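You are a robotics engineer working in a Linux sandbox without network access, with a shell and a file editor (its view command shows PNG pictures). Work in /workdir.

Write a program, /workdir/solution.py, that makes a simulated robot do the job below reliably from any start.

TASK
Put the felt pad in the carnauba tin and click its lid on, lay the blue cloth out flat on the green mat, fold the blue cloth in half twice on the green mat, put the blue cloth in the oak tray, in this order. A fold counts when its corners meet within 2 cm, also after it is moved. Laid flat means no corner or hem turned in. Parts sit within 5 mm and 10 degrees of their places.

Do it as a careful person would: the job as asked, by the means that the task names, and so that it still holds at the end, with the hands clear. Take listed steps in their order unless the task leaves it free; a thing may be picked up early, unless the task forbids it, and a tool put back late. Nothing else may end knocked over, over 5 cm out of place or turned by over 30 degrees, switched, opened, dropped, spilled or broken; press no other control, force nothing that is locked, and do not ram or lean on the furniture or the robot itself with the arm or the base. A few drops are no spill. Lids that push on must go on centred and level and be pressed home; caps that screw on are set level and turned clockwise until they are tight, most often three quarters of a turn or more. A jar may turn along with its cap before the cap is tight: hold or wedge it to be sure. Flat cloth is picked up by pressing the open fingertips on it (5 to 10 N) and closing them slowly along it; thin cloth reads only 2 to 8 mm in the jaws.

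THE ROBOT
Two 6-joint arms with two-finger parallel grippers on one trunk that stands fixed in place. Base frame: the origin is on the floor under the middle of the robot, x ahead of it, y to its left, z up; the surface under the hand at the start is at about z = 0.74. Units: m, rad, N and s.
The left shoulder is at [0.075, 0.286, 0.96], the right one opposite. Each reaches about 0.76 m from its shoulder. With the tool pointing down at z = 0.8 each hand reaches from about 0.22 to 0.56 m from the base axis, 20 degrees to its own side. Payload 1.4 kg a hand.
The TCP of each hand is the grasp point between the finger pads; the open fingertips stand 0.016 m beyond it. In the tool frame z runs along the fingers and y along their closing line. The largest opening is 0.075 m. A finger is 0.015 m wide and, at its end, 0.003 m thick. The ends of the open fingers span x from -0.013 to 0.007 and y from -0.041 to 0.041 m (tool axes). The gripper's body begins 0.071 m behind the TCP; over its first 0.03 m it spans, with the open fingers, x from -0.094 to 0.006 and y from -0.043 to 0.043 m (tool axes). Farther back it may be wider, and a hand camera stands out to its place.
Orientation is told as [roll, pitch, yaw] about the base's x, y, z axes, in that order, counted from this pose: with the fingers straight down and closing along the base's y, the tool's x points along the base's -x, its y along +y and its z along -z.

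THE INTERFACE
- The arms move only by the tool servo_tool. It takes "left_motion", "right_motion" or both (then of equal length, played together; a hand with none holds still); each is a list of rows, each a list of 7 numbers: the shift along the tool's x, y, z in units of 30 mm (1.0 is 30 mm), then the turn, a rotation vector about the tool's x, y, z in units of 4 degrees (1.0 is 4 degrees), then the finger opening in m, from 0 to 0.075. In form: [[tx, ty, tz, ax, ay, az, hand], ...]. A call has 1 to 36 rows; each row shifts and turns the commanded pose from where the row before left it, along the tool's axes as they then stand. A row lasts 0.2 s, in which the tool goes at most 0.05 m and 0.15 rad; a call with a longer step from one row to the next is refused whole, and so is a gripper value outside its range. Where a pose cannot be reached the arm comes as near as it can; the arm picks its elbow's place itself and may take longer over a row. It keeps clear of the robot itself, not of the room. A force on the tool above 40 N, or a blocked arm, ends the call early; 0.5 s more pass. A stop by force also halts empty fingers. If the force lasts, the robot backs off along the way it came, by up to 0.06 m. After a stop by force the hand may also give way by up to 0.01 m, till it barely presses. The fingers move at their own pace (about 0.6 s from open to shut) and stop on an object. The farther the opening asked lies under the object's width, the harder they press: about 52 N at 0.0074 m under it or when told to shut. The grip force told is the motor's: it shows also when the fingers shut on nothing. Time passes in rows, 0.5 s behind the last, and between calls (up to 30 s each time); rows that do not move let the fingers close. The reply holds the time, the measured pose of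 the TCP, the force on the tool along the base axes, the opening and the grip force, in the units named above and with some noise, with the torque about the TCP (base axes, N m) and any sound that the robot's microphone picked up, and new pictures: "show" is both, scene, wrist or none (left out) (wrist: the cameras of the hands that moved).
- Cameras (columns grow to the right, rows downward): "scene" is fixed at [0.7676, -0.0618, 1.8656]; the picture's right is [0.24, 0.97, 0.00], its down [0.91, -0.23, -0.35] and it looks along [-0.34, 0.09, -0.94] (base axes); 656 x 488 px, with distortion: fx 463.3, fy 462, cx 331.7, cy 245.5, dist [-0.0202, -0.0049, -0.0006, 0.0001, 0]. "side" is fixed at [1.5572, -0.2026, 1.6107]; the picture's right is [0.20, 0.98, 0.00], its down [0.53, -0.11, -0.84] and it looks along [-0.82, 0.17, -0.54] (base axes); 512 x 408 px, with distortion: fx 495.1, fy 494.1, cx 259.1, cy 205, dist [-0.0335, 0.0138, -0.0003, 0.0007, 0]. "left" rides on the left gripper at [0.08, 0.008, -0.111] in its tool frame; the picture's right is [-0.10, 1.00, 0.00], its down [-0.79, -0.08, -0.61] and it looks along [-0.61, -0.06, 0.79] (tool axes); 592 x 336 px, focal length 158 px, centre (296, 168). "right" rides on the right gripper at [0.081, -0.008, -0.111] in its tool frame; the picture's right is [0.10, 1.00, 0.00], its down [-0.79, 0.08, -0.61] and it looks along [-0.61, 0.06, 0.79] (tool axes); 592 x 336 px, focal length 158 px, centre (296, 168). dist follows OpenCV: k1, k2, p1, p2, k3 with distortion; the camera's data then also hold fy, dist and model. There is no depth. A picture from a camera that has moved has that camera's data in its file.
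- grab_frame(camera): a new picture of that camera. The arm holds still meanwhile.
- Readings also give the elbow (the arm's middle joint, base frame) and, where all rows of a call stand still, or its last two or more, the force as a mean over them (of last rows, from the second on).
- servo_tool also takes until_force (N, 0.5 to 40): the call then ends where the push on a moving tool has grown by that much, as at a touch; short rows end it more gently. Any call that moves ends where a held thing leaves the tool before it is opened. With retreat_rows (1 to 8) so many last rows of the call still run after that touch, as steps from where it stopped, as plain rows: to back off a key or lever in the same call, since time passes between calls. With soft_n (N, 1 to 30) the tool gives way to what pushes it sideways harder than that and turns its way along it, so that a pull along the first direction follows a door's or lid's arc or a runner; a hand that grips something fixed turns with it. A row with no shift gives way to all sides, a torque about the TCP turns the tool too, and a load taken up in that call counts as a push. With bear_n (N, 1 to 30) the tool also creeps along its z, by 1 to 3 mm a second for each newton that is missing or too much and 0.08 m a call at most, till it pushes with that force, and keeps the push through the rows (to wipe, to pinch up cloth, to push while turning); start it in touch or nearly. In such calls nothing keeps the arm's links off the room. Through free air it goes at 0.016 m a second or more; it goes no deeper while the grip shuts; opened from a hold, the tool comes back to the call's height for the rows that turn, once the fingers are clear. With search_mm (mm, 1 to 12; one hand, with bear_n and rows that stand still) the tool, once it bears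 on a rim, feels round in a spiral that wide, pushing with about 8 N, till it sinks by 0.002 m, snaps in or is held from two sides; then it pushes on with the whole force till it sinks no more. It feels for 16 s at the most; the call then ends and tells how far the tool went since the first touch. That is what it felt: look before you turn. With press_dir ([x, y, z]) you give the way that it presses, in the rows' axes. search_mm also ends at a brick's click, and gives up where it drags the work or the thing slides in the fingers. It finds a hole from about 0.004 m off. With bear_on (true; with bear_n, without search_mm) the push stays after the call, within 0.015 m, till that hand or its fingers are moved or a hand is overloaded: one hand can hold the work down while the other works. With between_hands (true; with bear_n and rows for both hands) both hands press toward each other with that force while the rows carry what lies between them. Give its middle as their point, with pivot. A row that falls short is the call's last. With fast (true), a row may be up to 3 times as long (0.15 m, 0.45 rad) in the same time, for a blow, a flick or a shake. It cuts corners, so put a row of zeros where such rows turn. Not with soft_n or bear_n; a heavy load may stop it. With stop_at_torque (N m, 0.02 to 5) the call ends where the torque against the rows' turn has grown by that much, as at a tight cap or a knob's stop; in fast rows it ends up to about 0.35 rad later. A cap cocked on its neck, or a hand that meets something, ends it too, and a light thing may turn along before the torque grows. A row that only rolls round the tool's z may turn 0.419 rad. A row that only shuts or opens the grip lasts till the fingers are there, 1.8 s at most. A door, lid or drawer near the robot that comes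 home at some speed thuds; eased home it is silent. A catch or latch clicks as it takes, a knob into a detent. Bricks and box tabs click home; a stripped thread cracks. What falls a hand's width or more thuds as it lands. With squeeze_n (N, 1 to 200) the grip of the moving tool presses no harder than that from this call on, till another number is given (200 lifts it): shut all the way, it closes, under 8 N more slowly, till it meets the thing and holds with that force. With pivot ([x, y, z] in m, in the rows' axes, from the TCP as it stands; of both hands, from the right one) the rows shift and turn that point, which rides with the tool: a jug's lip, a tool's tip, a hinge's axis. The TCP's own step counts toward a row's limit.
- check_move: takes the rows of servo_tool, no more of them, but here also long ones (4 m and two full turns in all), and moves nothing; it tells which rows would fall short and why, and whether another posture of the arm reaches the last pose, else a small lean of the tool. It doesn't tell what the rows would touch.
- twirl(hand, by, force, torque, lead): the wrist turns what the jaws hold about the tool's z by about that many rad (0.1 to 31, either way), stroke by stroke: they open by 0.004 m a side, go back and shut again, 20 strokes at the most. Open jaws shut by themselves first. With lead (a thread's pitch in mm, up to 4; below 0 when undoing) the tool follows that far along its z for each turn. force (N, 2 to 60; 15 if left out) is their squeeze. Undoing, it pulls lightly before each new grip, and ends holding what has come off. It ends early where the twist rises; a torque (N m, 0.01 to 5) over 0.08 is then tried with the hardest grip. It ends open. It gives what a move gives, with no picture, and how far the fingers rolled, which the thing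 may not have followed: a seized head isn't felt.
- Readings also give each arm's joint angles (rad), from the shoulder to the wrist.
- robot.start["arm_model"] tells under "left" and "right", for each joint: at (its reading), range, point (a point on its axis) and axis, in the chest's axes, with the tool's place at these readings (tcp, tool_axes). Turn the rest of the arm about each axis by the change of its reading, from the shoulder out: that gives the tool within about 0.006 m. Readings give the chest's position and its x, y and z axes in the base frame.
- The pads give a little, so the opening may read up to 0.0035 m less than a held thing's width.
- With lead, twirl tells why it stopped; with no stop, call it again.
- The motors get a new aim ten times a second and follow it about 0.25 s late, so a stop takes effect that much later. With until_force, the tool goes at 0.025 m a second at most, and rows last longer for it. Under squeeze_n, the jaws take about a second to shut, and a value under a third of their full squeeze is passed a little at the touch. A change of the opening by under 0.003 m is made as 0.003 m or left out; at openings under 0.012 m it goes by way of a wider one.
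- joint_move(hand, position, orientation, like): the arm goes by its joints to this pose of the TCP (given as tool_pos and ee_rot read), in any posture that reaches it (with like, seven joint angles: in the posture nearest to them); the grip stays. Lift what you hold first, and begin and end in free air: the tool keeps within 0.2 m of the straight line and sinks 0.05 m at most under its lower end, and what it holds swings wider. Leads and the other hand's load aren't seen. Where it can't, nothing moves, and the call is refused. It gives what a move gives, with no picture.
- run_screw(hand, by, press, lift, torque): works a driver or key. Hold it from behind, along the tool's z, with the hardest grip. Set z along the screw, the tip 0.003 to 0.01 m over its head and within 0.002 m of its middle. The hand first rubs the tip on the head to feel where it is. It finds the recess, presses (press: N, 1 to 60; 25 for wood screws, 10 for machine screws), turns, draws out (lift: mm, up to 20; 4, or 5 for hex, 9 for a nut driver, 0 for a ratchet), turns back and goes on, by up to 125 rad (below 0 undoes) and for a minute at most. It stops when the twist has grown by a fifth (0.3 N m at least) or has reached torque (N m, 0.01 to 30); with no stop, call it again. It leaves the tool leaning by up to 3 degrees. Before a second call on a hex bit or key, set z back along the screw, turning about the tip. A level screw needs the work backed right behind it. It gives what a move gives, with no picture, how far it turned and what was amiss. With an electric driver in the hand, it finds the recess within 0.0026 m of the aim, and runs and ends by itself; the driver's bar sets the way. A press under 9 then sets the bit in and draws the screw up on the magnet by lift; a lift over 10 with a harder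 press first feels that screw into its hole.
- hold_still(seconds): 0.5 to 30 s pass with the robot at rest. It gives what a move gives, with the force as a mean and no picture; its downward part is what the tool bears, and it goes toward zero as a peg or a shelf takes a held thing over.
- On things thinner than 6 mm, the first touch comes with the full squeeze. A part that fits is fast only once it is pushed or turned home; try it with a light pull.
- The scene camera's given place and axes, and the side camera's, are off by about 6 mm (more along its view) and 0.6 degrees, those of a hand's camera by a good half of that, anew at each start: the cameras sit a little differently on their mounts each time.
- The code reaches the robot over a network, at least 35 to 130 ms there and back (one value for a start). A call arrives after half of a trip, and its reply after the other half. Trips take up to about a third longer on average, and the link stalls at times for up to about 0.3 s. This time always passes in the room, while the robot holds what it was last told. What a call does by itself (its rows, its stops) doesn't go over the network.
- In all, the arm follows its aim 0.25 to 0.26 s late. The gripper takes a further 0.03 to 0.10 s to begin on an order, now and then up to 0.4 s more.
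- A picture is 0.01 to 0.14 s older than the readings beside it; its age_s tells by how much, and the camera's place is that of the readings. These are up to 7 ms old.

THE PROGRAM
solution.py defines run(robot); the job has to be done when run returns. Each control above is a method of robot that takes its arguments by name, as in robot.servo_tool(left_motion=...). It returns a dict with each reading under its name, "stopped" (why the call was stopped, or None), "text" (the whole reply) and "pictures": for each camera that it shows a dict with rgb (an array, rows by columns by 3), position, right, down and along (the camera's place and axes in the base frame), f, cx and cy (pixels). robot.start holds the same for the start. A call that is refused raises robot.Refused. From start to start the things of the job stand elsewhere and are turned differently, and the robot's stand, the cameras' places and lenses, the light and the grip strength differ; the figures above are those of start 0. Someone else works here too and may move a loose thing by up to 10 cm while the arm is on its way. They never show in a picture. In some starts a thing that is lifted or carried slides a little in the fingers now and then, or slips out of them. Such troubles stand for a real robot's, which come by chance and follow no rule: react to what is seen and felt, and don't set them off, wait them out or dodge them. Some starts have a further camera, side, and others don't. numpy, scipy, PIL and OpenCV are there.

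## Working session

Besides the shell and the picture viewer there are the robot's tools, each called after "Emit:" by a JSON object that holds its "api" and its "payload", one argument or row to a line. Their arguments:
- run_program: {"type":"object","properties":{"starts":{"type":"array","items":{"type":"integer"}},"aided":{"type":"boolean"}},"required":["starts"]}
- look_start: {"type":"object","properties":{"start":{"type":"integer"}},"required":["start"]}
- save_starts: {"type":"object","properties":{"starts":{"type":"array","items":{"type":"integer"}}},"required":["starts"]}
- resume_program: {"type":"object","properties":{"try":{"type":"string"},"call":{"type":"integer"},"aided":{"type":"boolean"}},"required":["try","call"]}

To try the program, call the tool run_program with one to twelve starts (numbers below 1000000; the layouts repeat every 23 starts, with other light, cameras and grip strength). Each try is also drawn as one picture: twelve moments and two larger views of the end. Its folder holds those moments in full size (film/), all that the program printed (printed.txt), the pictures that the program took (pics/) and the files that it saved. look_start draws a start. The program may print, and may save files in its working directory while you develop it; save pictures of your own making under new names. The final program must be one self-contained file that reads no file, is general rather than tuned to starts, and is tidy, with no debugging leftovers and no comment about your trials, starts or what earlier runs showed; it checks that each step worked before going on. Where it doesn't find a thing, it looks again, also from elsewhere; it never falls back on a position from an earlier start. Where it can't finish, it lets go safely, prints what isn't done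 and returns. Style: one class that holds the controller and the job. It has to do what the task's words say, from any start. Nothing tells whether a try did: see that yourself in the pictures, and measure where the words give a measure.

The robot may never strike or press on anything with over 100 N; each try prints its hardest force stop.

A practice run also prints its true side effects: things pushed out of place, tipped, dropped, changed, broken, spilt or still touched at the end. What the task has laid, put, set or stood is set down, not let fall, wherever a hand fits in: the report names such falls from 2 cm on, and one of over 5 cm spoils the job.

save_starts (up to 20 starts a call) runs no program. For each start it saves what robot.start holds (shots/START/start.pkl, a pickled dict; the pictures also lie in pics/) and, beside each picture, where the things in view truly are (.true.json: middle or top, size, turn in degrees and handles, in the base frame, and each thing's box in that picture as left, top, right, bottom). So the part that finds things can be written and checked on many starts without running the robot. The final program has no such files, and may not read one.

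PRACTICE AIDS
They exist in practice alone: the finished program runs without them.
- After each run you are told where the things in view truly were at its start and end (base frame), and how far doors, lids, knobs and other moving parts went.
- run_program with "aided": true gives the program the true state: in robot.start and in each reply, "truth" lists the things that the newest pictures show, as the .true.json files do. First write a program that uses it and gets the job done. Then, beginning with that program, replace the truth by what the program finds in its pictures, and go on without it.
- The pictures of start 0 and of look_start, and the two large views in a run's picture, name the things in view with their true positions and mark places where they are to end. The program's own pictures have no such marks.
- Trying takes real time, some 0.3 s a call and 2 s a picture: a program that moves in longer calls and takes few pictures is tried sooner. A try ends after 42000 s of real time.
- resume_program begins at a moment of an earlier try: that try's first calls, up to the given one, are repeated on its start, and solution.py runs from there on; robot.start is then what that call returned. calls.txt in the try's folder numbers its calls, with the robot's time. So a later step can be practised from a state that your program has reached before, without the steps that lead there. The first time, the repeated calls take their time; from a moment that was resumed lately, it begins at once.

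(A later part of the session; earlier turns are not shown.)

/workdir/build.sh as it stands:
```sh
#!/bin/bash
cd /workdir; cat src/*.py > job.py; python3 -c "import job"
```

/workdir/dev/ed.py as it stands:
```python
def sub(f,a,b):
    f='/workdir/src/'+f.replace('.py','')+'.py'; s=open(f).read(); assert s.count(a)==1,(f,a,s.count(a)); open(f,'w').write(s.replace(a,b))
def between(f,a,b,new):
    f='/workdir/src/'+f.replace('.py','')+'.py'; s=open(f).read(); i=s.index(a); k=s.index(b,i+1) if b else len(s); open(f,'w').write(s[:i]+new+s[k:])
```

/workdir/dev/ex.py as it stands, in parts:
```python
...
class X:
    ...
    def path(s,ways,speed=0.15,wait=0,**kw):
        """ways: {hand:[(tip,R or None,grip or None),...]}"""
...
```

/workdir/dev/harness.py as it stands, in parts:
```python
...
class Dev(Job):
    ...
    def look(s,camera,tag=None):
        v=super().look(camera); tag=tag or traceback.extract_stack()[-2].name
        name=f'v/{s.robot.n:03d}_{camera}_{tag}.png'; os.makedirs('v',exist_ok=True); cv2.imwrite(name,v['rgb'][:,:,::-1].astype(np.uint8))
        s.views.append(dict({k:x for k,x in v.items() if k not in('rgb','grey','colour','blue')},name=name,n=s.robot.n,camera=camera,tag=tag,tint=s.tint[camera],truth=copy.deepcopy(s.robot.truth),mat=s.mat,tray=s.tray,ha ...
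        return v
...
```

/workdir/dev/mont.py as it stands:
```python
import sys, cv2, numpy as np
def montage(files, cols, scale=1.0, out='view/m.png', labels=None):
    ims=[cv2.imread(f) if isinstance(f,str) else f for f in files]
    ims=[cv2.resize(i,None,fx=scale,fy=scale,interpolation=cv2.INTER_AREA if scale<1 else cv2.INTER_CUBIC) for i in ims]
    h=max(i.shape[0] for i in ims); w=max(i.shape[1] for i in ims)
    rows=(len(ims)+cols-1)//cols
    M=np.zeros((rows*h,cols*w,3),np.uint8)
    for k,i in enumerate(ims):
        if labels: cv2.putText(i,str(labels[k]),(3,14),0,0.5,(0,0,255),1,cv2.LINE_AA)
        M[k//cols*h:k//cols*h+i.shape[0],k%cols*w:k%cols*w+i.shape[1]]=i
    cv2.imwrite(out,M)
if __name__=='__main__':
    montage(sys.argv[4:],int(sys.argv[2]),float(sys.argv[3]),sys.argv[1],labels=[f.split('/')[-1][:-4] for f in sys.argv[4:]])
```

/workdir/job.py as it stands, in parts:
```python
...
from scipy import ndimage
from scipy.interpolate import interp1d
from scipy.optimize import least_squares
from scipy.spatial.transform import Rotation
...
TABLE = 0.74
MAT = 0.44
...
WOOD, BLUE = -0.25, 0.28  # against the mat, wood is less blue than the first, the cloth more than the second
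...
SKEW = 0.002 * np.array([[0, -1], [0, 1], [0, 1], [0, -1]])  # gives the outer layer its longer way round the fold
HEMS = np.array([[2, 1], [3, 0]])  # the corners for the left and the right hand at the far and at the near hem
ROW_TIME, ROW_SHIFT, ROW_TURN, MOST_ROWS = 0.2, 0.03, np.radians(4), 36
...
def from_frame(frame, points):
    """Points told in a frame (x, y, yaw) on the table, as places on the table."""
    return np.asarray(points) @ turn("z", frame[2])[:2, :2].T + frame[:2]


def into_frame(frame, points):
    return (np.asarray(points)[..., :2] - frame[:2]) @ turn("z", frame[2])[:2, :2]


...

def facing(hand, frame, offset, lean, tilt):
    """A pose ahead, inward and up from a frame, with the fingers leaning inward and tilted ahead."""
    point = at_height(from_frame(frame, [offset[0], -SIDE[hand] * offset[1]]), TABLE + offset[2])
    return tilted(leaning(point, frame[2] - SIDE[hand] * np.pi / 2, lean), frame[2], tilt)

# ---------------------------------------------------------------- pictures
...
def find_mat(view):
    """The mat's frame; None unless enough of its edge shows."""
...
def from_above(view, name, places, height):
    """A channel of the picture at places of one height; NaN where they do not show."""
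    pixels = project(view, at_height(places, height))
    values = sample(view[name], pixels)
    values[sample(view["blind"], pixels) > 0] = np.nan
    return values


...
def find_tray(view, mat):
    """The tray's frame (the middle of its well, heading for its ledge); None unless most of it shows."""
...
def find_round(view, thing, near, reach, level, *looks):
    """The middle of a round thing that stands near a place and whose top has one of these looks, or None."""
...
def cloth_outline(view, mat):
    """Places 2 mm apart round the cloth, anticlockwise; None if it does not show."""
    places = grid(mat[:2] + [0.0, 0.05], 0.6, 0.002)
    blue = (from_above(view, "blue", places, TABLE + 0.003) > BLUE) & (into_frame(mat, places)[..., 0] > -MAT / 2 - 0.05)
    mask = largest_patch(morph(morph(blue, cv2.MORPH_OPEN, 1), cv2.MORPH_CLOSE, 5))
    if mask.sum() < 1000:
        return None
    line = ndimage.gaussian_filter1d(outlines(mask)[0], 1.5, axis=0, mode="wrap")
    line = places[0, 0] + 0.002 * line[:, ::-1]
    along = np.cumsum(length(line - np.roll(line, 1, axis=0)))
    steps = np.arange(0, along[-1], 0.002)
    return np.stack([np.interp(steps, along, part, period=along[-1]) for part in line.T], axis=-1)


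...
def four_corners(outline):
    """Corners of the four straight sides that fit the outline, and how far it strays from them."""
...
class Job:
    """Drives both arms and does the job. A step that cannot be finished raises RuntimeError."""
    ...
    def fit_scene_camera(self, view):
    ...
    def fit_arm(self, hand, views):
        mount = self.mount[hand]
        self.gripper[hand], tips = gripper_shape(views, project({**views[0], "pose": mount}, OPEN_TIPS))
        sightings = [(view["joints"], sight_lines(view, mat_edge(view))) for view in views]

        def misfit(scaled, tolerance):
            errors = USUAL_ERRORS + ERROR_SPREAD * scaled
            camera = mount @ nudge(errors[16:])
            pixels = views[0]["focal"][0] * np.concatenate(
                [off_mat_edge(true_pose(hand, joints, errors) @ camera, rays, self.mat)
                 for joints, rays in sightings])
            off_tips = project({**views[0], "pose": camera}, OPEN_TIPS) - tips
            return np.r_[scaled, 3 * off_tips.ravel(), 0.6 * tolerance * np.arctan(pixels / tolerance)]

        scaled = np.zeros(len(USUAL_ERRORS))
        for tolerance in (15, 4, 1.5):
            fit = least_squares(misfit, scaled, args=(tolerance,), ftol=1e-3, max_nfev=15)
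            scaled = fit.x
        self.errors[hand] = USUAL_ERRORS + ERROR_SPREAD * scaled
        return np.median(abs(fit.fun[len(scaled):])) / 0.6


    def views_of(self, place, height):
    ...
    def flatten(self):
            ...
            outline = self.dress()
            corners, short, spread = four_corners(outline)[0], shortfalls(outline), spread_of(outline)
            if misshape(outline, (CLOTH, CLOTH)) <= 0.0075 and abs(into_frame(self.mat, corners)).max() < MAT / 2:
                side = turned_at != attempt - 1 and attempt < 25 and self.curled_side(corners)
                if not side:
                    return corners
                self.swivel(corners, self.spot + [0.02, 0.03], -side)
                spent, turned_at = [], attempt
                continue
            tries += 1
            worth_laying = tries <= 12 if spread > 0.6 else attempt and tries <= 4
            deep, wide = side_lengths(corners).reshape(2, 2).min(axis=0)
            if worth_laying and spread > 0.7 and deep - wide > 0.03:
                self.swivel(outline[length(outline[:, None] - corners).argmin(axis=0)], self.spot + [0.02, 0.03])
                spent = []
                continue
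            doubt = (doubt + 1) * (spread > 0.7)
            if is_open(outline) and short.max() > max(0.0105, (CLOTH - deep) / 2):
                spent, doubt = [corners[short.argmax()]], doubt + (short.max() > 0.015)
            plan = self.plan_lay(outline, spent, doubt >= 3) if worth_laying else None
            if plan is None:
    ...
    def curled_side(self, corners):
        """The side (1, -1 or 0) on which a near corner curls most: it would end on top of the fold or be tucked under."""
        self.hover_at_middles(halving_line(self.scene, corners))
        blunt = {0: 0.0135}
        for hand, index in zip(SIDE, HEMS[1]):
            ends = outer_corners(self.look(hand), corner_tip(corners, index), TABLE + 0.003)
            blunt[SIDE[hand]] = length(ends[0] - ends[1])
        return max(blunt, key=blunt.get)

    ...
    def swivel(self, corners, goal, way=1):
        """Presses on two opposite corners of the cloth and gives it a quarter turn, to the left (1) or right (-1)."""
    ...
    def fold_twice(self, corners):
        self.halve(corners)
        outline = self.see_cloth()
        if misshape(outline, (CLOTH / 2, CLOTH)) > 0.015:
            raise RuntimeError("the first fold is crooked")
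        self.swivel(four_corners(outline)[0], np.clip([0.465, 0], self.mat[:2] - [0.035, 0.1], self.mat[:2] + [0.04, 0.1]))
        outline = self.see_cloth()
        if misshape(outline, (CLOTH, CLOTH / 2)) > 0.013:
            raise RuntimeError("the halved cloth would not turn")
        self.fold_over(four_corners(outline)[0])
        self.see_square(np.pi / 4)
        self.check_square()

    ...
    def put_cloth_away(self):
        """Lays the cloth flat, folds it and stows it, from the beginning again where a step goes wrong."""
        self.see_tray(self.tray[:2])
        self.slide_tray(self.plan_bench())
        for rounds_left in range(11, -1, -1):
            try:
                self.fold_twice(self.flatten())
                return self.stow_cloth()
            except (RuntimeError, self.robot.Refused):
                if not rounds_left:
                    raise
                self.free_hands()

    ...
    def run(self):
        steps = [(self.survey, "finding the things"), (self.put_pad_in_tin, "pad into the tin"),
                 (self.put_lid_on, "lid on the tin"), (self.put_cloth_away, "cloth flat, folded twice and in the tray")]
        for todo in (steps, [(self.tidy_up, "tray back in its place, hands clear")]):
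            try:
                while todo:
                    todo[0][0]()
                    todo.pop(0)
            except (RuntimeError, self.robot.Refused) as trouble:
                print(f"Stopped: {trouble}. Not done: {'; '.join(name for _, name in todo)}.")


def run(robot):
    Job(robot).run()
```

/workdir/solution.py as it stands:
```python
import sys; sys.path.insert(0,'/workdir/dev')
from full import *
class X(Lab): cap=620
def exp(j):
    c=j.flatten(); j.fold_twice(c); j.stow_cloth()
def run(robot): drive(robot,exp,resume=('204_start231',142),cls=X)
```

```bash
cd /workdir/dev && cat > e.py <<'EOF'
from ed import *
sub('10_head','from scipy.interpolate import interp1d\n','')
sub('10_head','''HEMS = np.array''','''PATIENCE = 2700  # seconds after which the cloth is not laid out anew
HEMS = np.array''')
sub('42_cloth_vision','''    blue = (from_above(view, "blue", places, TABLE + 0.003) > BLUE) & (into_frame(mat, places)[..., 0] > -MAT / 2 - 0.05)
''','''    on_bench = into_frame(mat, places)[..., 0] > -MAT / 2 - 0.05
    blue = on_bench & (from_above(view, "blue", places, TABLE + 0.003) > BLUE)
''')
sub('70_cloth','''"""The side (1, -1 or 0) on which a near corner curls most: it would end on top of the fold or be tucked under."""''','''"""The side (1, -1 or 0) on which a near corner curls most: the first fold would tuck it under."""''')
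sub('70_cloth','''        self.swivel(four_corners(outline)[0], np.clip([0.465, 0], self.mat[:2] - [0.035, 0.1], self.mat[:2] + [0.04, 0.1]))
''','''        between_arms = np.clip([0.465, 0], self.mat[:2] - [0.035, 0.1], self.mat[:2] + [0.04, 0.1])
        self.swivel(four_corners(outline)[0], between_arms)
''')
sub('70_cloth','''                continue
            tries += 1
''','''                continue
            if self.reading["time_s"] > PATIENCE:
                break
            tries += 1
''')
sub('70_cloth','''            except (RuntimeError, self.robot.Refused):
                if not rounds_left:
                    raise
''','''            except (RuntimeError, self.robot.Refused) as trouble:
                if not rounds_left or self.reading["time_s"] > PATIENCE:
                    raise
                print(f"Laying the cloth out again after {self.reading['time_s']:.0f} s: {trouble}.")
''')
sub('50_ctrl','''            fit = least_squares(misfit, scaled, args=(tolerance,), ftol=1e-3, max_nfev=15)
            scaled = fit.x
''','''            scaled = least_squares(misfit, scaled, args=(tolerance,), ftol=1e-3, max_nfev=15).x
''')
sub('50_ctrl','''        return np.median(abs(fit.fun[len(scaled):])) / 0.6

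''','')
sub('20_geom','\n\n\n\ndef facing','\n\n\ndef facing')
EOF
python e.py && cd .. && ./build.sh && python - <<'EOF'
import re
s=open('job.py').read()
for m in re.finditer(r'\n{4,}|\n{3}    |[^\n]\n\n?(def|class) ',s): print(s[:m.start()].count('\n')+1,repr(s[m.start()-20:m.end()+25]))
EOF
cat dev/pv.py; sed -n 14,76p job.py
```

```text
74 '------------ geometry\n\ndef turn(axis, angle):\n    ""'
185 '---------------- arms\n\ndef shoulder(hand):\n    retur'
301 '------------ pictures\n\ndef camera_pose(picture):\n   '
453 'ts things in pictures\n\ndef from_above(view, name, pl'
554 'the cloth in pictures\n\ndef cloth_outline(view, mat):'
703 '-- controller and job\n\nclass Job:\n    """Drives both a'
import sys,glob,json,os; sys.path.insert(0,'/workdir/dev')
from harness import *
# pv.py cols size from to run : top views of an unaided run's scene pictures
cols,W,a,b=map(int,sys.argv[1:5]); T=[]
for r in sys.argv[5:]:
  for p in sorted(glob.glob(f'runs/{r}/pics/*_scene.png'),key=lambda p:int(os.path.basename(p).split('_')[0])):
    n=int(os.path.basename(p).split('_')[0])
    if not a<=n<=b: continue
    q=json.load(open(p[:-3]+'json')); v=dict(rgb=cv2.imread(p)[:,:,::-1].astype(np.float32),pose=camera_pose(q),focal=np.array([q['f'],q.get('fy') or q['f']]),centre=np.array([q['cx'],q['cy']]),dist=np.array(q.get('dist') or [0]*5,float))
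    im=cv2.resize(top(v,[.5,0],.34,.002),(W,W),interpolation=cv2.INTER_AREA); cv2.putText(im,str(n),(3,14),0,.45,(0,0,255),1); T.append(im)
T+=[T[0]*0]*(-len(T)%cols); cv2.imwrite('view/m.png',np.vstack([np.hstack(T[i:i+cols]) for i in range(0,len(T),cols)]))
from scipy import ndimage
from scipy.optimize import least_squares
from scipy.spatial.transform import Rotation

# The things of the job (m).
TABLE = 0.74
MAT = 0.44
CLOTH = 0.325
TRAY_FLOOR, LEDGE_TOP, TRAY_TOP = TABLE + 0.008, TABLE + 0.018, TABLE + 0.032
TRAY_INNER, TRAY_WALL, TRAY_OUTER, TRAY_LEDGE = 0.104, 0.109, 0.114, 0.198  # from the middle of its well
RUN_UP = 0.31  # from the folded cloth to the middle of the well
Round = namedtuple("Round", "name radius height look bite squeeze", defaults=[None, None])
PAD = Round("felt pad", 0.0195, 0.019, "felt", bite=0.0065, squeeze=15)
TIN = Round("tin", 0.025, 0.032, "wax")  # as it stands out of the ledge
LID = Round("lid", 0.028, 0.013, "metal", bite=0.009, squeeze=200)
RIM = LEDGE_TOP + TIN.height
WAX = LEDGE_TOP + 0.0095  # what the pad lies on in the tin
SEAT = LEDGE_TOP + 0.023  # the lower edge of the lid on the tin
WOOD, BLUE = -0.25, 0.28  # against the mat, wood is less blue than the first, the cloth more than the second

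# The robot.
SIDE = {"left": 1, "right": -1}
OTHER = {"left": "right", "right": "left"}
OPEN, WIDE_PINCH, MIDDLE_PINCH, END_PINCH, PINCH = 0.075, 0.072, 0.061, 0.05, 0.038
TWO_LAYERS = 0.0023  # the least that they read in a light grip
APART = 0.62  # the lean at which two hands that face each other keep their bodies clear
INSET = 0.02  # from a corner of the cloth to the pinch
FEELING = np.array([[0, 0], [-2, 2], [-2, -2], [3, 0], [0, 4], [0, -4]]) / 1000  # steps aside where a part jams
# Ways of laying hanging cloth down (distance still to go, height): shallow while its hem lands.
LAYING = (0.45, 0.32), (0.3, 0.268), (0.195, 0.19), (0.065, 0.045), (0.0, 0.007)
HALVING = (0.26, 0.152), (0.125, 0.103), (0.042, 0.04), (0.0, 0.012)
STOWING = (0.13, 0.047), (0.04, 0.041), (-0.04, 0.035), (-0.097, 0.021)  # from the middle of the well, height
UNFURLING = np.array([[0.007, -0.01], [0.004, 0.003]])  # how far a let-go end falls ahead and outward: left, right
SKEW = 0.002 * np.array([[0, -1], [0, 1], [0, 1], [0, -1]])  # gives the outer layer its longer way round the fold
PATIENCE = 2700  # seconds after which the cloth is not laid out anew
HEMS = np.array([[2, 1], [3, 0]])  # the corners for the left and the right hand at the far and at the near hem
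ROW_TIME, ROW_SHIFT, ROW_TURN, MOST_ROWS = 0.2, 0.03, np.radians(4), 36
UPPER_ARM, FOREARM, WRIST, ELBOW_SET = 0.264, 0.2522, 0.074, 0.2405
TIP_BEYOND_TCP = 0.016
TIP_FROM_WRIST = np.array([0.0441, 0.0, 0.1664 + TIP_BEYOND_TCP])
HAND_CAMERA = np.array([0.081, 0.0, -0.128])
OPEN_TIPS = np.array([[0.0058, -0.0395, 0.0], [0.0058, 0.0395, 0.0]])  # as the hand's camera sees them
JOINTS_LOW = np.array([-1.4, -1.2, 0.75, -1.45, 0.2, -1.95])
JOINTS_HIGH = np.array([1.4, 1.9, 2.9, 1.47, 2.95, 1.95])
JOINTS_SPARE = np.array([0.1, 0.1, 0.15, 0.06, 0.1, 0.1])
JOINT_STIFFNESS = np.array([80.0, 80.0, 80.0, 10.0, 10.0, 10.0])  # N m / rad
TILTS = sorted(0.04 * np.arange(-16, 43), key=abs)
FINGERS_DOWN = np.diag([-1.0, 1.0, -1.0])
UP = np.array([0.0, 0.0, 1.0])

# How an arm differs from its readings: joint offsets (6), sag (4), shift and turn of its
# mount (6), shift and turn of its camera (6). What is usual, and the spread about that.
USUAL_ERRORS = np.r_[0, 0.004, 0.009, 0, 0, 0, 0.001, 0, 0.0073, 0.002, 0, 0, 0, 0, -0.018, 0, np.zeros(6)]
ERROR_SPREAD = np.r_[0.006, 0.008, 0.008, 0.06, 0.02, 0.04, 0.0003, 0.0005, 0.001, 0.0015,
                     0.025, 0.02, 0.005, 0.003, 0.004, 0.01, 0.0025, 0.0025, 0.004, 0.006, 0.006, 0.006]

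Square = namedtuple("Square", "corners tip apart neat")  # folded cloth, open corner, spread there, evenness of its top
Tip = namedtuple("Tip", "place angle inward yaw", defaults=[None])  # yaw: of the hand, if it matters


# ---------------------------------------------------------------- geometry

def turn(axis, angle):
```

```bash
cd /workdir && cp job.py solution.py && cp job.py dev/job_batch1.py
```

```text
(no output)
```

Emit:
{"api": "run_program", "payload": {
  "starts": [300,301,302,303,304,305,306,307,308,309,310,311]
}}

```text
start 300: the program ran to its end; ended at 1084 s after 554 calls; force stops 0; side effects: none; picture: runs/217_start300/film.png
truly, at the start (base frame, m): felt pad middle [0.47, -0.484, 0.757], turned -41.0 degrees; carnauba tin lid middle [0.431, -0.628, 0.765], turned -131.0 degrees; blue cloth middle [0.507, 0.168, 0.761], its own corners [[0.46, 0.208, 0.741], [0.419, 0.128, 0.759], [0.609, 0.141, 0.741], [0.541, 0.289, 0.741]], 24% lying open; green mat top [0.52, -0.13, 0.74], turned -90.0 degrees; oak tray top [0.499, -0.48, 0.748], turned -41.0 degrees; carnauba wax tin middle [0.359, -0.566, 0.769], turned -41.0 degrees; oak tray middle [0.472, -0.512, 0.756], turned -41.0 degrees
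truly, at the end (base frame, m): felt pad middle [0.361, -0.566, 0.777], turned -58.0 degrees; carnauba tin lid middle [0.361, -0.566, 0.787], turned -68.0 degrees; blue cloth middle [0.515, -0.483, 0.755], its own corners [[0.527, -0.376, 0.751], [0.528, -0.376, 0.749], [0.514, -0.378, 0.766], [0.521, -0.381, 0.764]], 24% lying open; green mat top [0.52, -0.13, 0.74], turned -90.0 degrees; oak tray top [0.499, -0.48, 0.748], turned -41.0 degrees; carnauba wax tin middle [0.361, -0.566, 0.769], turned -41.0 degrees; oak tray middle [0.472, -0.512, 0.756], turned -41.0 degrees

start 301: the program ran to its end; ended at 1567 s after 889 calls; force stops 0; side effects: none; picture: runs/217_start301/film.png
truly, at the start (base frame, m): felt pad middle [0.4, -0.487, 0.757], turned -152.0 degrees; carnauba tin lid middle [0.28, -0.398, 0.765], turned 118.0 degrees; blue cloth middle [0.446, 0.201, 0.76], its own corners [[0.408, 0.254, 0.741], [0.347, 0.184, 0.757], [0.532, 0.161, 0.741], [0.526, 0.308, 0.741]], 24% lying open; green mat top [0.42, -0.18, 0.74], turned -90.0 degrees; oak tray top [0.392, -0.515, 0.748], turned -152.0 degrees; carnauba wax tin middle [0.364, -0.354, 0.769], turned -152.0 degrees; oak tray middle [0.373, -0.478, 0.756], turned -152.0 degrees
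truly, at the end (base frame, m): felt pad middle [0.368, -0.364, 0.777], turned -135.0 degrees; carnauba tin lid middle [0.367, -0.363, 0.787], turned 130.0 degrees; blue cloth middle [0.402, -0.53, 0.754], its own corners [[0.452, -0.428, 0.755], [0.447, -0.43, 0.754], [0.448, -0.43, 0.761], [0.431, -0.433, 0.76]], 25% lying open; green mat top [0.42, -0.18, 0.74], turned -90.0 degrees; oak tray top [0.392, -0.525, 0.748], turned -153.0 degrees; oak tray middle [0.373, -0.488, 0.756], turned -153.0 degrees; carnauba wax tin middle [0.367, -0.363, 0.769], turned -154.0 degrees
Laying the cloth out again after 384 s: the first fold is crooked.
Laying the cloth out again after 518 s: the first fold is crooked.
Laying the cloth out again after 662 s: the first fold is crooked.
Laying the cloth out again after 957 s: the corners of the cloth do not meet.
Laying the cloth out again after 1265 s: the first fold is crooked.

start 302: the program ran to its end; ended at 2849 s after 1524 calls; force stops 0; side effects: none; picture: runs/217_start302/film.png
truly, at the start (base frame, m): felt pad middle [0.401, -0.523, 0.757], turned -14.0 degrees; carnauba tin lid middle [0.433, -0.668, 0.765], turned -104.0 degrees; blue cloth middle [0.461, 0.138, 0.758], its own corners [[0.41, 0.177, 0.741], [0.369, 0.083, 0.746], [0.565, 0.102, 0.741], [0.507, 0.263, 0.741]], 27% lying open; green mat top [0.42, -0.18, 0.74], turned -90.0 degrees; oak tray top [0.426, -0.506, 0.748], turned -14.0 degrees; carnauba wax tin middle [0.34, -0.646, 0.769], turned -14.0 degrees; oak tray middle [0.416, -0.547, 0.756], turned -14.0 degrees
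truly, at the end (base frame, m): felt pad middle [0.348, -0.651, 0.777], turned -29.0 degrees; carnauba tin lid middle [0.348, -0.65, 0.787], turned -81.0 degrees; blue cloth middle [0.441, -0.503, 0.753], its own corners [[0.389, -0.404, 0.754], [0.387, -0.405, 0.751], [0.392, -0.41, 0.764], [0.394, -0.407, 0.755]], 26% lying open; green mat top [0.42, -0.18, 0.74], turned -90.0 degrees; oak tray top [0.433, -0.51, 0.748], turned -14.0 degrees; carnauba wax tin middle [0.348, -0.65, 0.769], turned -10.0 degrees; oak tray middle [0.423, -0.551, 0.756], turned -14.0 degrees
Laying the cloth out again after 307 s: the first fold is crooked.
Laying the cloth out again after 432 s: the first fold is crooked.
Laying the cloth out again after 546 s: the first fold is crooked.
Laying the cloth out again after 806 s: the corners of the cloth do not meet.
Laying the cloth out again after 1903 s: the first fold is crooked.
Laying the cloth out again after 2168 s: the corners of the cloth do not meet.

start 303: the program ran to its end; ended at 1890 s after 1069 calls; force stops 0; side effects: none; picture: runs/217_start303/film.png
truly, at the start (base frame, m): felt pad middle [0.512, -0.299, 0.757], turned 146.0 degrees; carnauba tin lid middle [0.533, -0.151, 0.765], turned 56.0 degrees; blue cloth middle [0.575, 0.292, 0.76], its own corners [[0.563, 0.361, 0.741], [0.483, 0.311, 0.752], [0.651, 0.264, 0.742], [0.685, 0.324, 0.741]], 22% lying open; green mat top [0.52, -0.03, 0.74], turned -90.0 degrees; oak tray top [0.484, -0.306, 0.748], turned 146.0 degrees; oak tray middle [0.507, -0.271, 0.756], turned 146.0 degrees
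truly, at the end (base frame, m): felt pad middle [0.621, -0.212, 0.777], turned 155.0 degrees; carnauba tin lid middle [0.623, -0.21, 0.787], turned 46.0 degrees; blue cloth middle [0.492, -0.299, 0.753], its own corners [[0.465, -0.195, 0.771], [0.478, -0.191, 0.749], [0.481, -0.193, 0.756], [0.48, -0.201, 0.764]], 26% lying open; green mat top [0.52, -0.03, 0.74], turned -90.0 degrees; oak tray top [0.49, -0.308, 0.748], turned 144.0 degrees
Laying the cloth out again after 603 s: the corners of the cloth do not meet.
Laying the cloth out again after 1208 s: the corners of the cloth do not meet.

start 304: the program ran to its end; ended at 1285 s after 709 calls; force stops 0; side effects: none; picture: runs/217_start304/film.png
truly, at the start (base frame, m): felt pad middle [0.456, -0.479, 0.757], turned -21.0 degrees; carnauba tin lid middle [0.469, -0.628, 0.765], turned -111.0 degrees; blue cloth middle [0.556, 0.204, 0.76], its own corners [[0.527, 0.264, 0.741], [0.475, 0.183, 0.753], [0.625, 0.195, 0.741], [0.6, 0.32, 0.741]], 22% lying open; green mat top [0.52, -0.13, 0.74], turned -90.0 degrees; oak tray top [0.483, -0.466, 0.748], turned -21.0 degrees; carnauba wax tin middle [0.38, -0.594, 0.769], turned -21.0 degrees; oak tray middle [0.468, -0.505, 0.756], turned -21.0 degrees
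truly, at the end (base frame, m): felt pad middle [0.397, -0.6, 0.777], turned -28.0 degrees; carnauba tin lid middle [0.395, -0.598, 0.787], turned -71.0 degrees; blue cloth middle [0.498, -0.458, 0.753], its own corners [[0.464, -0.351, 0.751], [0.467, -0.355, 0.756], [0.468, -0.361, 0.766], [0.463, -0.351, 0.749]], 26% lying open; green mat top [0.52, -0.13, 0.74], turned -90.0 degrees; oak tray top [0.495, -0.469, 0.748], turned -21.0 degrees; carnauba wax tin middle [0.395, -0.598, 0.769], turned -14.0 degrees; oak tray middle [0.48, -0.508, 0.756], turned -21.0 degrees
Laying the cloth out again after 758 s: the corners of the cloth do not meet.

start 305: the program ran to its end; ended at 592 s after 343 calls; force stops 0; side effects: none; picture: runs/217_start305/film.png
truly, at the start (base frame, m): felt pad middle [0.442, -0.314, 0.757], turned 86.0 degrees; carnauba tin lid middle [0.579, -0.257, 0.765], turned -4.0 degrees; blue cloth middle [0.55, 0.362, 0.76], its own corners [[0.511, 0.409, 0.741], [0.453, 0.322, 0.748], [0.643, 0.351, 0.741], [0.58, 0.49, 0.741]], 23% lying open; green mat top [0.47, 0.02, 0.74], turned -90.0 degrees; oak tray top [0.421, -0.293, 0.748], turned 86.0 degrees; oak tray middle [0.463, -0.295, 0.756], turned 86.0 degrees; carnauba wax tin middle [0.574, -0.352, 0.769], turned 86.0 degrees
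truly, at the end (base frame, m): felt pad middle [0.57, -0.355, 0.777], turned 83.0 degrees; carnauba tin lid middle [0.569, -0.357, 0.787], turned -14.0 degrees; blue cloth middle [0.417, -0.293, 0.752], its own corners [[0.5, -0.221, 0.754], [0.499, -0.215, 0.751], [0.5, -0.214, 0.749], [0.485, -0.218, 0.761]], 26% lying open; green mat top [0.47, 0.02, 0.74], turned -90.0 degrees; oak tray top [0.416, -0.298, 0.748], turned 86.0 degrees; oak tray middle [0.457, -0.3, 0.756], turned 86.0 degrees

start 306: the program ran to its end; ended at 222 s after 138 calls; force stops 0; side effects: none; picture: runs/217_start306/film.png
truly, at the start (base frame, m): felt pad middle [0.443, -0.473, 0.757], turned 91.0 degrees; carnauba tin lid middle [0.576, -0.406, 0.765], turned 1.0 degrees; blue cloth middle [0.496, 0.241, 0.758], its own corners [[0.444, 0.27, 0.741], [0.416, 0.173, 0.75], [0.589, 0.243, 0.743], [0.544, 0.37, 0.741]], 26% lying open; green mat top [0.47, -0.08, 0.74], turned -90.0 degrees; oak tray top [0.421, -0.454, 0.748], turned 91.0 degrees; oak tray middle [0.463, -0.453, 0.756], turned 91.0 degrees; carnauba wax tin middle [0.578, -0.501, 0.769], turned 91.0 degrees
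truly, at the end (base frame, m): felt pad middle [0.58, -0.502, 0.777], turned 85.0 degrees; carnauba tin lid middle [0.579, -0.436, 0.765], turned -1.0 degrees; blue cloth middle [0.496, 0.241, 0.758], its own corners [[0.444, 0.27, 0.741], [0.416, 0.173, 0.75], [0.589, 0.243, 0.743], [0.544, 0.37, 0.741]], 26% lying open; green mat top [0.47, -0.08, 0.74], turned -90.0 degrees; oak tray top [0.421, -0.454, 0.748], turned 91.0 degrees; oak tray middle [0.463, -0.453, 0.756], turned 91.0 degrees
Stopped: the lid would not click on. Not done: lid on the tin; cloth flat, folded twice and in the tray.

start 307: the program ran to its end; ended at 1530 s after 836 calls; force stops 0; side effects: none; picture: runs/217_start307/film.png
truly, at the start (base frame, m): felt pad middle [0.447, -0.412, 0.757], turned -5.0 degrees; carnauba tin lid middle [0.499, -0.552, 0.765], turned -95.0 degrees; blue cloth middle [0.511, 0.252, 0.758], its own corners [[0.465, 0.295, 0.741], [0.431, 0.206, 0.763], [0.603, 0.267, 0.741], [0.583, 0.37, 0.741]], 25% lying open; green mat top [0.47, -0.03, 0.74], turned -90.0 degrees; oak tray top [0.469, -0.392, 0.748], turned -5.0 degrees; oak tray middle [0.465, -0.434, 0.756], turned -5.0 degrees; carnauba wax tin middle [0.405, -0.543, 0.769], turned -5.0 degrees
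truly, at the end (base frame, m): felt pad middle [0.417, -0.545, 0.777], turned -19.0 degrees; carnauba tin lid middle [0.415, -0.545, 0.787], turned -73.0 degrees; blue cloth middle [0.483, -0.389, 0.752], its own corners [[0.415, -0.301, 0.751], [0.414, -0.3, 0.749], [0.412, -0.311, 0.762], [0.415, -0.303, 0.753]], 26% lying open; green mat top [0.47, -0.03, 0.74], turned -90.0 degrees; oak tray top [0.479, -0.394, 0.748], turned -6.0 degrees; carnauba wax tin middle [0.415, -0.545, 0.769], turned -4.0 degrees; oak tray middle [0.475, -0.436, 0.756], turned -6.0 degrees
Laying the cloth out again after 429 s: the first fold is crooked.
Laying the cloth out again after 652 s: the corners of the cloth do not meet.

start 308: the program ran to its end; ended at 2471 s after 1352 calls; force stops 0; side effects: none; picture: runs/217_start308/film.png
truly, at the start (base frame, m): felt pad middle [0.369, -0.44, 0.757], turned 125.0 degrees; carnauba tin lid middle [0.442, -0.31, 0.765], turned 34.0 degrees; blue cloth middle [0.417, 0.241, 0.757], its own corners [[0.367, 0.282, 0.741], [0.336, 0.194, 0.741], [0.512, 0.245, 0.741], [0.515, 0.334, 0.741]], 27% lying open; green mat top [0.42, -0.13, 0.74], turned -90.0 degrees; oak tray top [0.339, -0.436, 0.748], turned 125.0 degrees; oak tray middle [0.374, -0.412, 0.756], turned 125.0 degrees; carnauba wax tin middle [0.496, -0.389, 0.769], turned 125.0 degrees
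truly, at the end (base frame, m): felt pad middle [0.499, -0.393, 0.777], turned 140.0 degrees; carnauba tin lid middle [0.497, -0.392, 0.787], turned 26.0 degrees; blue cloth middle [0.337, -0.44, 0.754], its own corners [[0.357, -0.329, 0.755], [0.35, -0.336, 0.757], [0.349, -0.338, 0.758], [0.357, -0.326, 0.749]], 26% lying open; green mat top [0.42, -0.13, 0.74], turned -90.0 degrees; oak tray top [0.34, -0.443, 0.748], turned 126.0 degrees; oak tray middle [0.374, -0.418, 0.756], turned 126.0 degrees; carnauba wax tin middle [0.497, -0.392, 0.769], turned 127.0 degrees
Laying the cloth out again after 416 s: the corners of the cloth do not meet.
Laying the cloth out again after 511 s: a place lies out of reach.
Laying the cloth out again after 963 s: the corners of the cloth do not meet.
Laying the cloth out again after 1464 s: the corners of the cloth do not meet.
Laying the cloth out again after 1992 s: the first fold is crooked.
Laying the cloth out again after 2187 s: the first fold is crooked.

start 309: the program ran to its end; ended at 517 s after 311 calls; force stops 0; side effects: none; picture: runs/217_start309/film.png
truly, at the start (base frame, m): felt pad middle [0.414, -0.396, 0.757], turned 37.0 degrees; carnauba tin lid middle [0.546, -0.465, 0.765], turned -53.0 degrees; blue cloth middle [0.516, 0.183, 0.759], its own corners [[0.48, 0.238, 0.741], [0.416, 0.174, 0.743], [0.593, 0.181, 0.741], [0.618, 0.275, 0.741]], 23% lying open; green mat top [0.47, -0.13, 0.74], turned -90.0 degrees; oak tray top [0.417, -0.366, 0.748], turned 37.0 degrees; carnauba wax tin middle [0.47, -0.522, 0.769], turned 37.0 degrees; oak tray middle [0.442, -0.4, 0.756], turned 37.0 degrees
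truly, at the end (base frame, m): felt pad middle [0.472, -0.525, 0.777], turned 23.0 degrees; carnauba tin lid middle [0.472, -0.526, 0.787], turned -63.0 degrees; blue cloth middle [0.418, -0.361, 0.752], its own corners [[0.436, -0.257, 0.762], [0.431, -0.251, 0.749], [0.432, -0.252, 0.751], [0.442, -0.253, 0.752]], 26% lying open; green mat top [0.47, -0.13, 0.74], turned -90.0 degrees; oak tray top [0.418, -0.37, 0.748], turned 37.0 degrees; carnauba wax tin middle [0.472, -0.526, 0.769], turned 38.0 degrees; oak tray middle [0.443, -0.404, 0.756], turned 37.0 degrees

start 310: the program ran to its end; ended at 2238 s after 1220 calls; force stops 0; side effects: none; picture: runs/217_start310/film.png
truly, at the start (base frame, m): felt pad middle [0.442, -0.253, 0.757], turned 67.0 degrees; carnauba tin lid middle [0.59, -0.246, 0.765], turned -23.0 degrees; blue cloth middle [0.518, 0.39, 0.757], its own corners [[0.458, 0.41, 0.741], [0.441, 0.318, 0.75], [0.608, 0.396, 0.741], [0.552, 0.52, 0.745]], 24% lying open; green mat top [0.47, 0.02, 0.74], turned -90.0 degrees; oak tray top [0.429, -0.226, 0.748], turned 67.0 degrees; oak tray middle [0.468, -0.242, 0.756], turned 67.0 degrees; carnauba wax tin middle [0.553, -0.333, 0.769], turned 67.0 degrees
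truly, at the end (base frame, m): felt pad middle [0.558, -0.335, 0.777], turned 67.0 degrees; carnauba tin lid middle [0.558, -0.338, 0.787], turned -33.0 degrees; blue cloth middle [0.445, -0.228, 0.753], its own corners [[0.424, -0.126, 0.762], [0.433, -0.128, 0.763], [0.415, -0.12, 0.759], [0.412, -0.119, 0.749]], 26% lying open; green mat top [0.47, 0.02, 0.74], turned -90.0 degrees; oak tray top [0.433, -0.231, 0.748], turned 67.0 degrees
Laying the cloth out again after 663 s: the corners of the cloth do not meet.
Laying the cloth out again after 944 s: the first fold is crooked.
Laying the cloth out again after 1254 s: the corners of the cloth do not meet.
Laying the cloth out again after 1552 s: the first fold is crooked.
Laying the cloth out again after 1660 s: the first fold is crooked.
Laying the cloth out again after 1877 s: the first fold is crooked.

start 311: the program ran to its end; ended at 2756 s after 1537 calls; force stops 0; side effects: none; picture: runs/217_start311/film.png
truly, at the start (base frame, m): felt pad middle [0.382, -0.345, 0.757], turned 147.0 degrees; carnauba tin lid middle [0.4, -0.197, 0.765], turned 57.0 degrees; blue cloth middle [0.4, 0.231, 0.76], its own corners [[0.376, 0.287, 0.741], [0.306, 0.224, 0.741], [0.427, 0.244, 0.786], [0.46, 0.341, 0.741]], 21% lying open; green mat top [0.42, -0.08, 0.74], turned -90.0 degrees; oak tray top [0.353, -0.352, 0.748], turned 147.0 degrees; oak tray middle [0.376, -0.317, 0.756], turned 147.0 degrees; carnauba wax tin middle [0.48, -0.248, 0.769], turned 147.0 degrees
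truly, at the end (base frame, m): felt pad middle [0.484, -0.255, 0.777], turned 163.0 degrees; carnauba tin lid middle [0.483, -0.254, 0.787], turned 48.0 degrees; blue cloth middle [0.554, -0.033, 0.745], its own corners [[0.679, -0.207, 0.747], [0.405, -0.148, 0.758], [0.43, 0.145, 0.747], [0.672, 0.055, 0.747]], 78% lying open; green mat top [0.42, -0.08, 0.74], turned -90.0 degrees; oak tray top [0.355, -0.358, 0.748], turned 147.0 degrees; oak tray middle [0.378, -0.322, 0.756], turned 147.0 degrees
Laying the cloth out again after 1376 s: the corners of the cloth do not meet.
Laying the cloth out again after 1860 s: the first fold is crooked.
Laying the cloth out again after 2130 s: the corners of the cloth do not meet.
Laying the cloth out again after 2574 s: the corners of the cloth do not meet.
Stopped: the cloth would not lie flat. Not done: cloth flat, folded twice and in the tray.
```

```bash
cd /workdir; ls runs/217_start306 runs/217_start306/pics | head -70 | tr '\n' ' '; cat runs/217_start306/pics/$(ls runs/217_start306/pics | grep json | sed -n 20p) | head -c 700; cat > dev/ua.py <<'EOF'
import sys,glob,json,os; sys.path.insert(0,'/workdir/dev')
from harness import *
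def S(x): return str((np.asarray(x)*1000).round().astype(int).tolist()).replace(' ','')
def num(p): return int(os.path.basename(p).split('_')[0])
def pics(r,cam='*'): return sorted(glob.glob(f'/workdir/runs/{r}/pics/*_{cam}.png'),key=num)
def load(p):
    q=json.load(open(p[:-3]+'json')); q['rgb']=cv2.imread(p)[:,:,::-1]; return q
class Fake:
    Refused=KeyError
    def grab_frame(s,camera): return {'pictures':{camera:load(s.p)}}
def scenes(r):
    j=Job.__new__(Job); j.robot=Fake(); j.gripper={}; j.tint={}; j.scene_error=np.zeros(6); j.mat=None; j.park=lambda *a:None
    for p in pics(r,'scene'):
        j.robot.p=p
        if num(p)==0: continue
        if j.mat is None:
            v=j.look('scene'); j.mat=find_mat(v); j.fit_scene_camera(v); j.spot=np.clip([0.44, 0], j.mat[:2] - 0.035, j.mat[:2] + 0.03); continue
        yield num(p),j
EOF
cat dev/gv.py
```

```text
runs/217_start306: calls.txt film film.png pics printed.txt solution.py  runs/217_start306/pics: 000_left.json 000_left.png 000_right.json 000_right.png 000_scene.json 000_scene.png 000_side.json 000_side.png 001_left.json 001_left.png 002_right.json 002_right.png 004_scene.json 004_scene.png 006_left.json 006_left.png 007_right.json 007_right.png 010_left.json 010_left.png 011_right.json 011_right.png 014_left.json 014_left.png 015_right.json 015_right.png 017_left.json 017_left.png 018_right.json 018_right.png 021_left.json 021_left.png 022_right.json 022_right.png 024_scene.json 024_scene.png 025_scene.json 025_scene.png 027_right.json 027_right.png 030_scene.json 030_scene.png 032_right.json 032_right.png 042_right.json 042_right.png 059_right.json 059_right.png 061_scene.json 061_scene.png 063_right.json 063_right.png 066_right.json 066_right.png 068_right.json 068_right.png 071_scene.json 071_scene.png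 073_right.json 073_right.png 076_right.json {"position": [0.4646, -0.4525, 0.9145], "right": [0.301, 0.9532, -0.03], "down": [0.5186, -0.1372, 0.8439], "along": [0.8003, -0.2696, -0.5356], "f": 157.7, "cx": 296.0, "cy": 168.0, "age_s": 0.034}# rows of wrist crops + scene close-ups: gv.py regex cols size runs...
import sys; sys.path.insert(0,'/workdir/dev')
from harness import *
from mont import montage
def close(v,S,reach=None):
    c=to_world(v['mat'],v['truth'],v['truth']['blue cloth']['own_corners']) if 'blue cloth' in v['truth'] else []; o=cloth_outline(v,v['mat'])
    if o is None: o=rectangle(v['mat'],.6)
    m=(o.min(0)+o.max(0))/2; r=reach or np.ptp(o,axis=0).max()/2+.02
    im=top(v,m,r,2*r/(S-1))[:S,:S].copy()
    for p in c: cv2.circle(im,tuple(int(x) for x in ((p[:2]-m+r)/(2*r)*S)[::-1]),2,(0,0,255),-1)
    return im
def cell(v,S): return close(v,S) if v['camera']=='scene' else cv2.resize(v['rgb'][60:220,216:376,::-1].astype(np.uint8),(S,S),interpolation=cv2.INTER_CUBIC)
if __name__=='__main__':
    S=int(sys.argv[3]); L=[(cell(v,S),f"{r[:3]}/{r.split('start')[1]}:{v['n']}") for r in sys.argv[4:] for v in views(r,lambda v:re.fullmatch(sys.argv[1],v['tag']))]
    montage([x[0] for x in L],int(sys.argv[2]),1,labels=[x[1] for x in L])
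```

View /workdir/runs/217_start306/film.png

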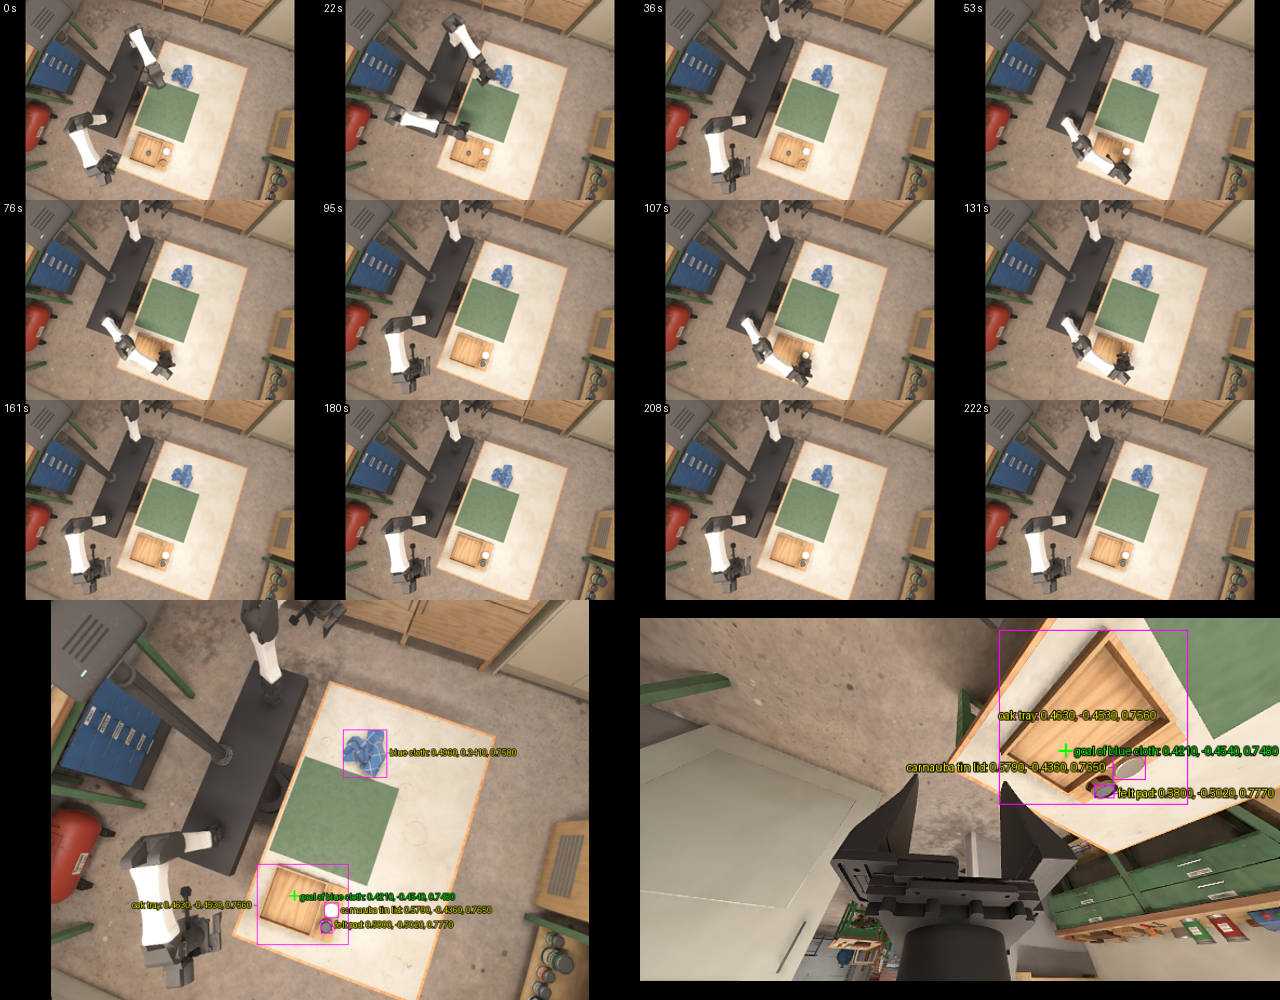

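```bash
cd /workdir && python - <<'EOF'
import sys; sys.path.insert(0,'dev')
from ua import *
from mont import montage
r='217_start306'; L=[];N=[]
for p in pics(r,'right'):
    if 58<num(p)<100: L.append(cv2.resize(cv2.imread(p)[20:260,146:446],(300,240))); N.append(str(num(p)))
for n,j in scenes(r):
    v=j.look('scene')
    if n==24: j.tray=find_tray(v,j.mat); print(j.tray,j.mat)
    if n==25: j.tin=find_round(v,TIN,from_frame(j.tray, [(TRAY_OUTER + TRAY_LEDGE) / 2, 0]),.12,LEDGE_TOP,'wax'); print('tin',j.tin)
    if n>58:
        print(n,j.spy(v,LID,from_frame(j.tray,[.07,0]),.3))
        if n<80: L.append(top(v,j.tin+[0,.04],.1,.1/150)[30:270,:300]); N.append(str(n))
montage(L,5,1,labels=N)
EOF
sed -n 58,100p runs/217_start306/calls.txt | awk '{printf "%s:%s ",$1,substr($4,1,5)}'
```

```text
[ 0.428 -0.466  0.   ] [ 0.478 -0.094 -0.013]
tin [ 0.578 -0.514]
61 [ 0.579 -0.423  0.771]
71 [ 0.582 -0.453  0.771]
79 [ 0.582 -0.453  0.771]
83 [ 0.582 -0.453  0.771]
90 [ 0.582 -0.453  0.771]
97 [ 0.582 -0.453  0.771]
104 [ 0.582 -0.453  0.771]
113 [ 0.582 -0.453  0.771]
120 [ 0.582 -0.453  0.771]
124 [ 0.582 -0.453  0.771]
133 [ 0.582 -0.453  0.771]
142 [ 0.582 -0.453  0.771]
151 [ 0.582 -0.453  0.771]
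160 [ 0.582 -0.453  0.771]
58:grab_ 59:servo 60:grab_ 61:servo 62:grab_ 63:servo 64:grab_ 65:servo 66:grab_ 67:servo 68:servo 69:servo 70:grab_ 71:servo 72:grab_ 73:servo 74:grab_ 75:servo 76:grab_ 77:servo 78:grab_ 79:servo 80:grab_ 81:servo 82:grab_ 83:servo 84:grab_ 85:servo 86:servo 87:servo 88:grab_ 89:servo 90:grab_ 91:servo 92:grab_ 93:servo 94:grab_ 95:servo 96:grab_ 97:servo 98:grab_ 99:servo 100:grab_ 
```

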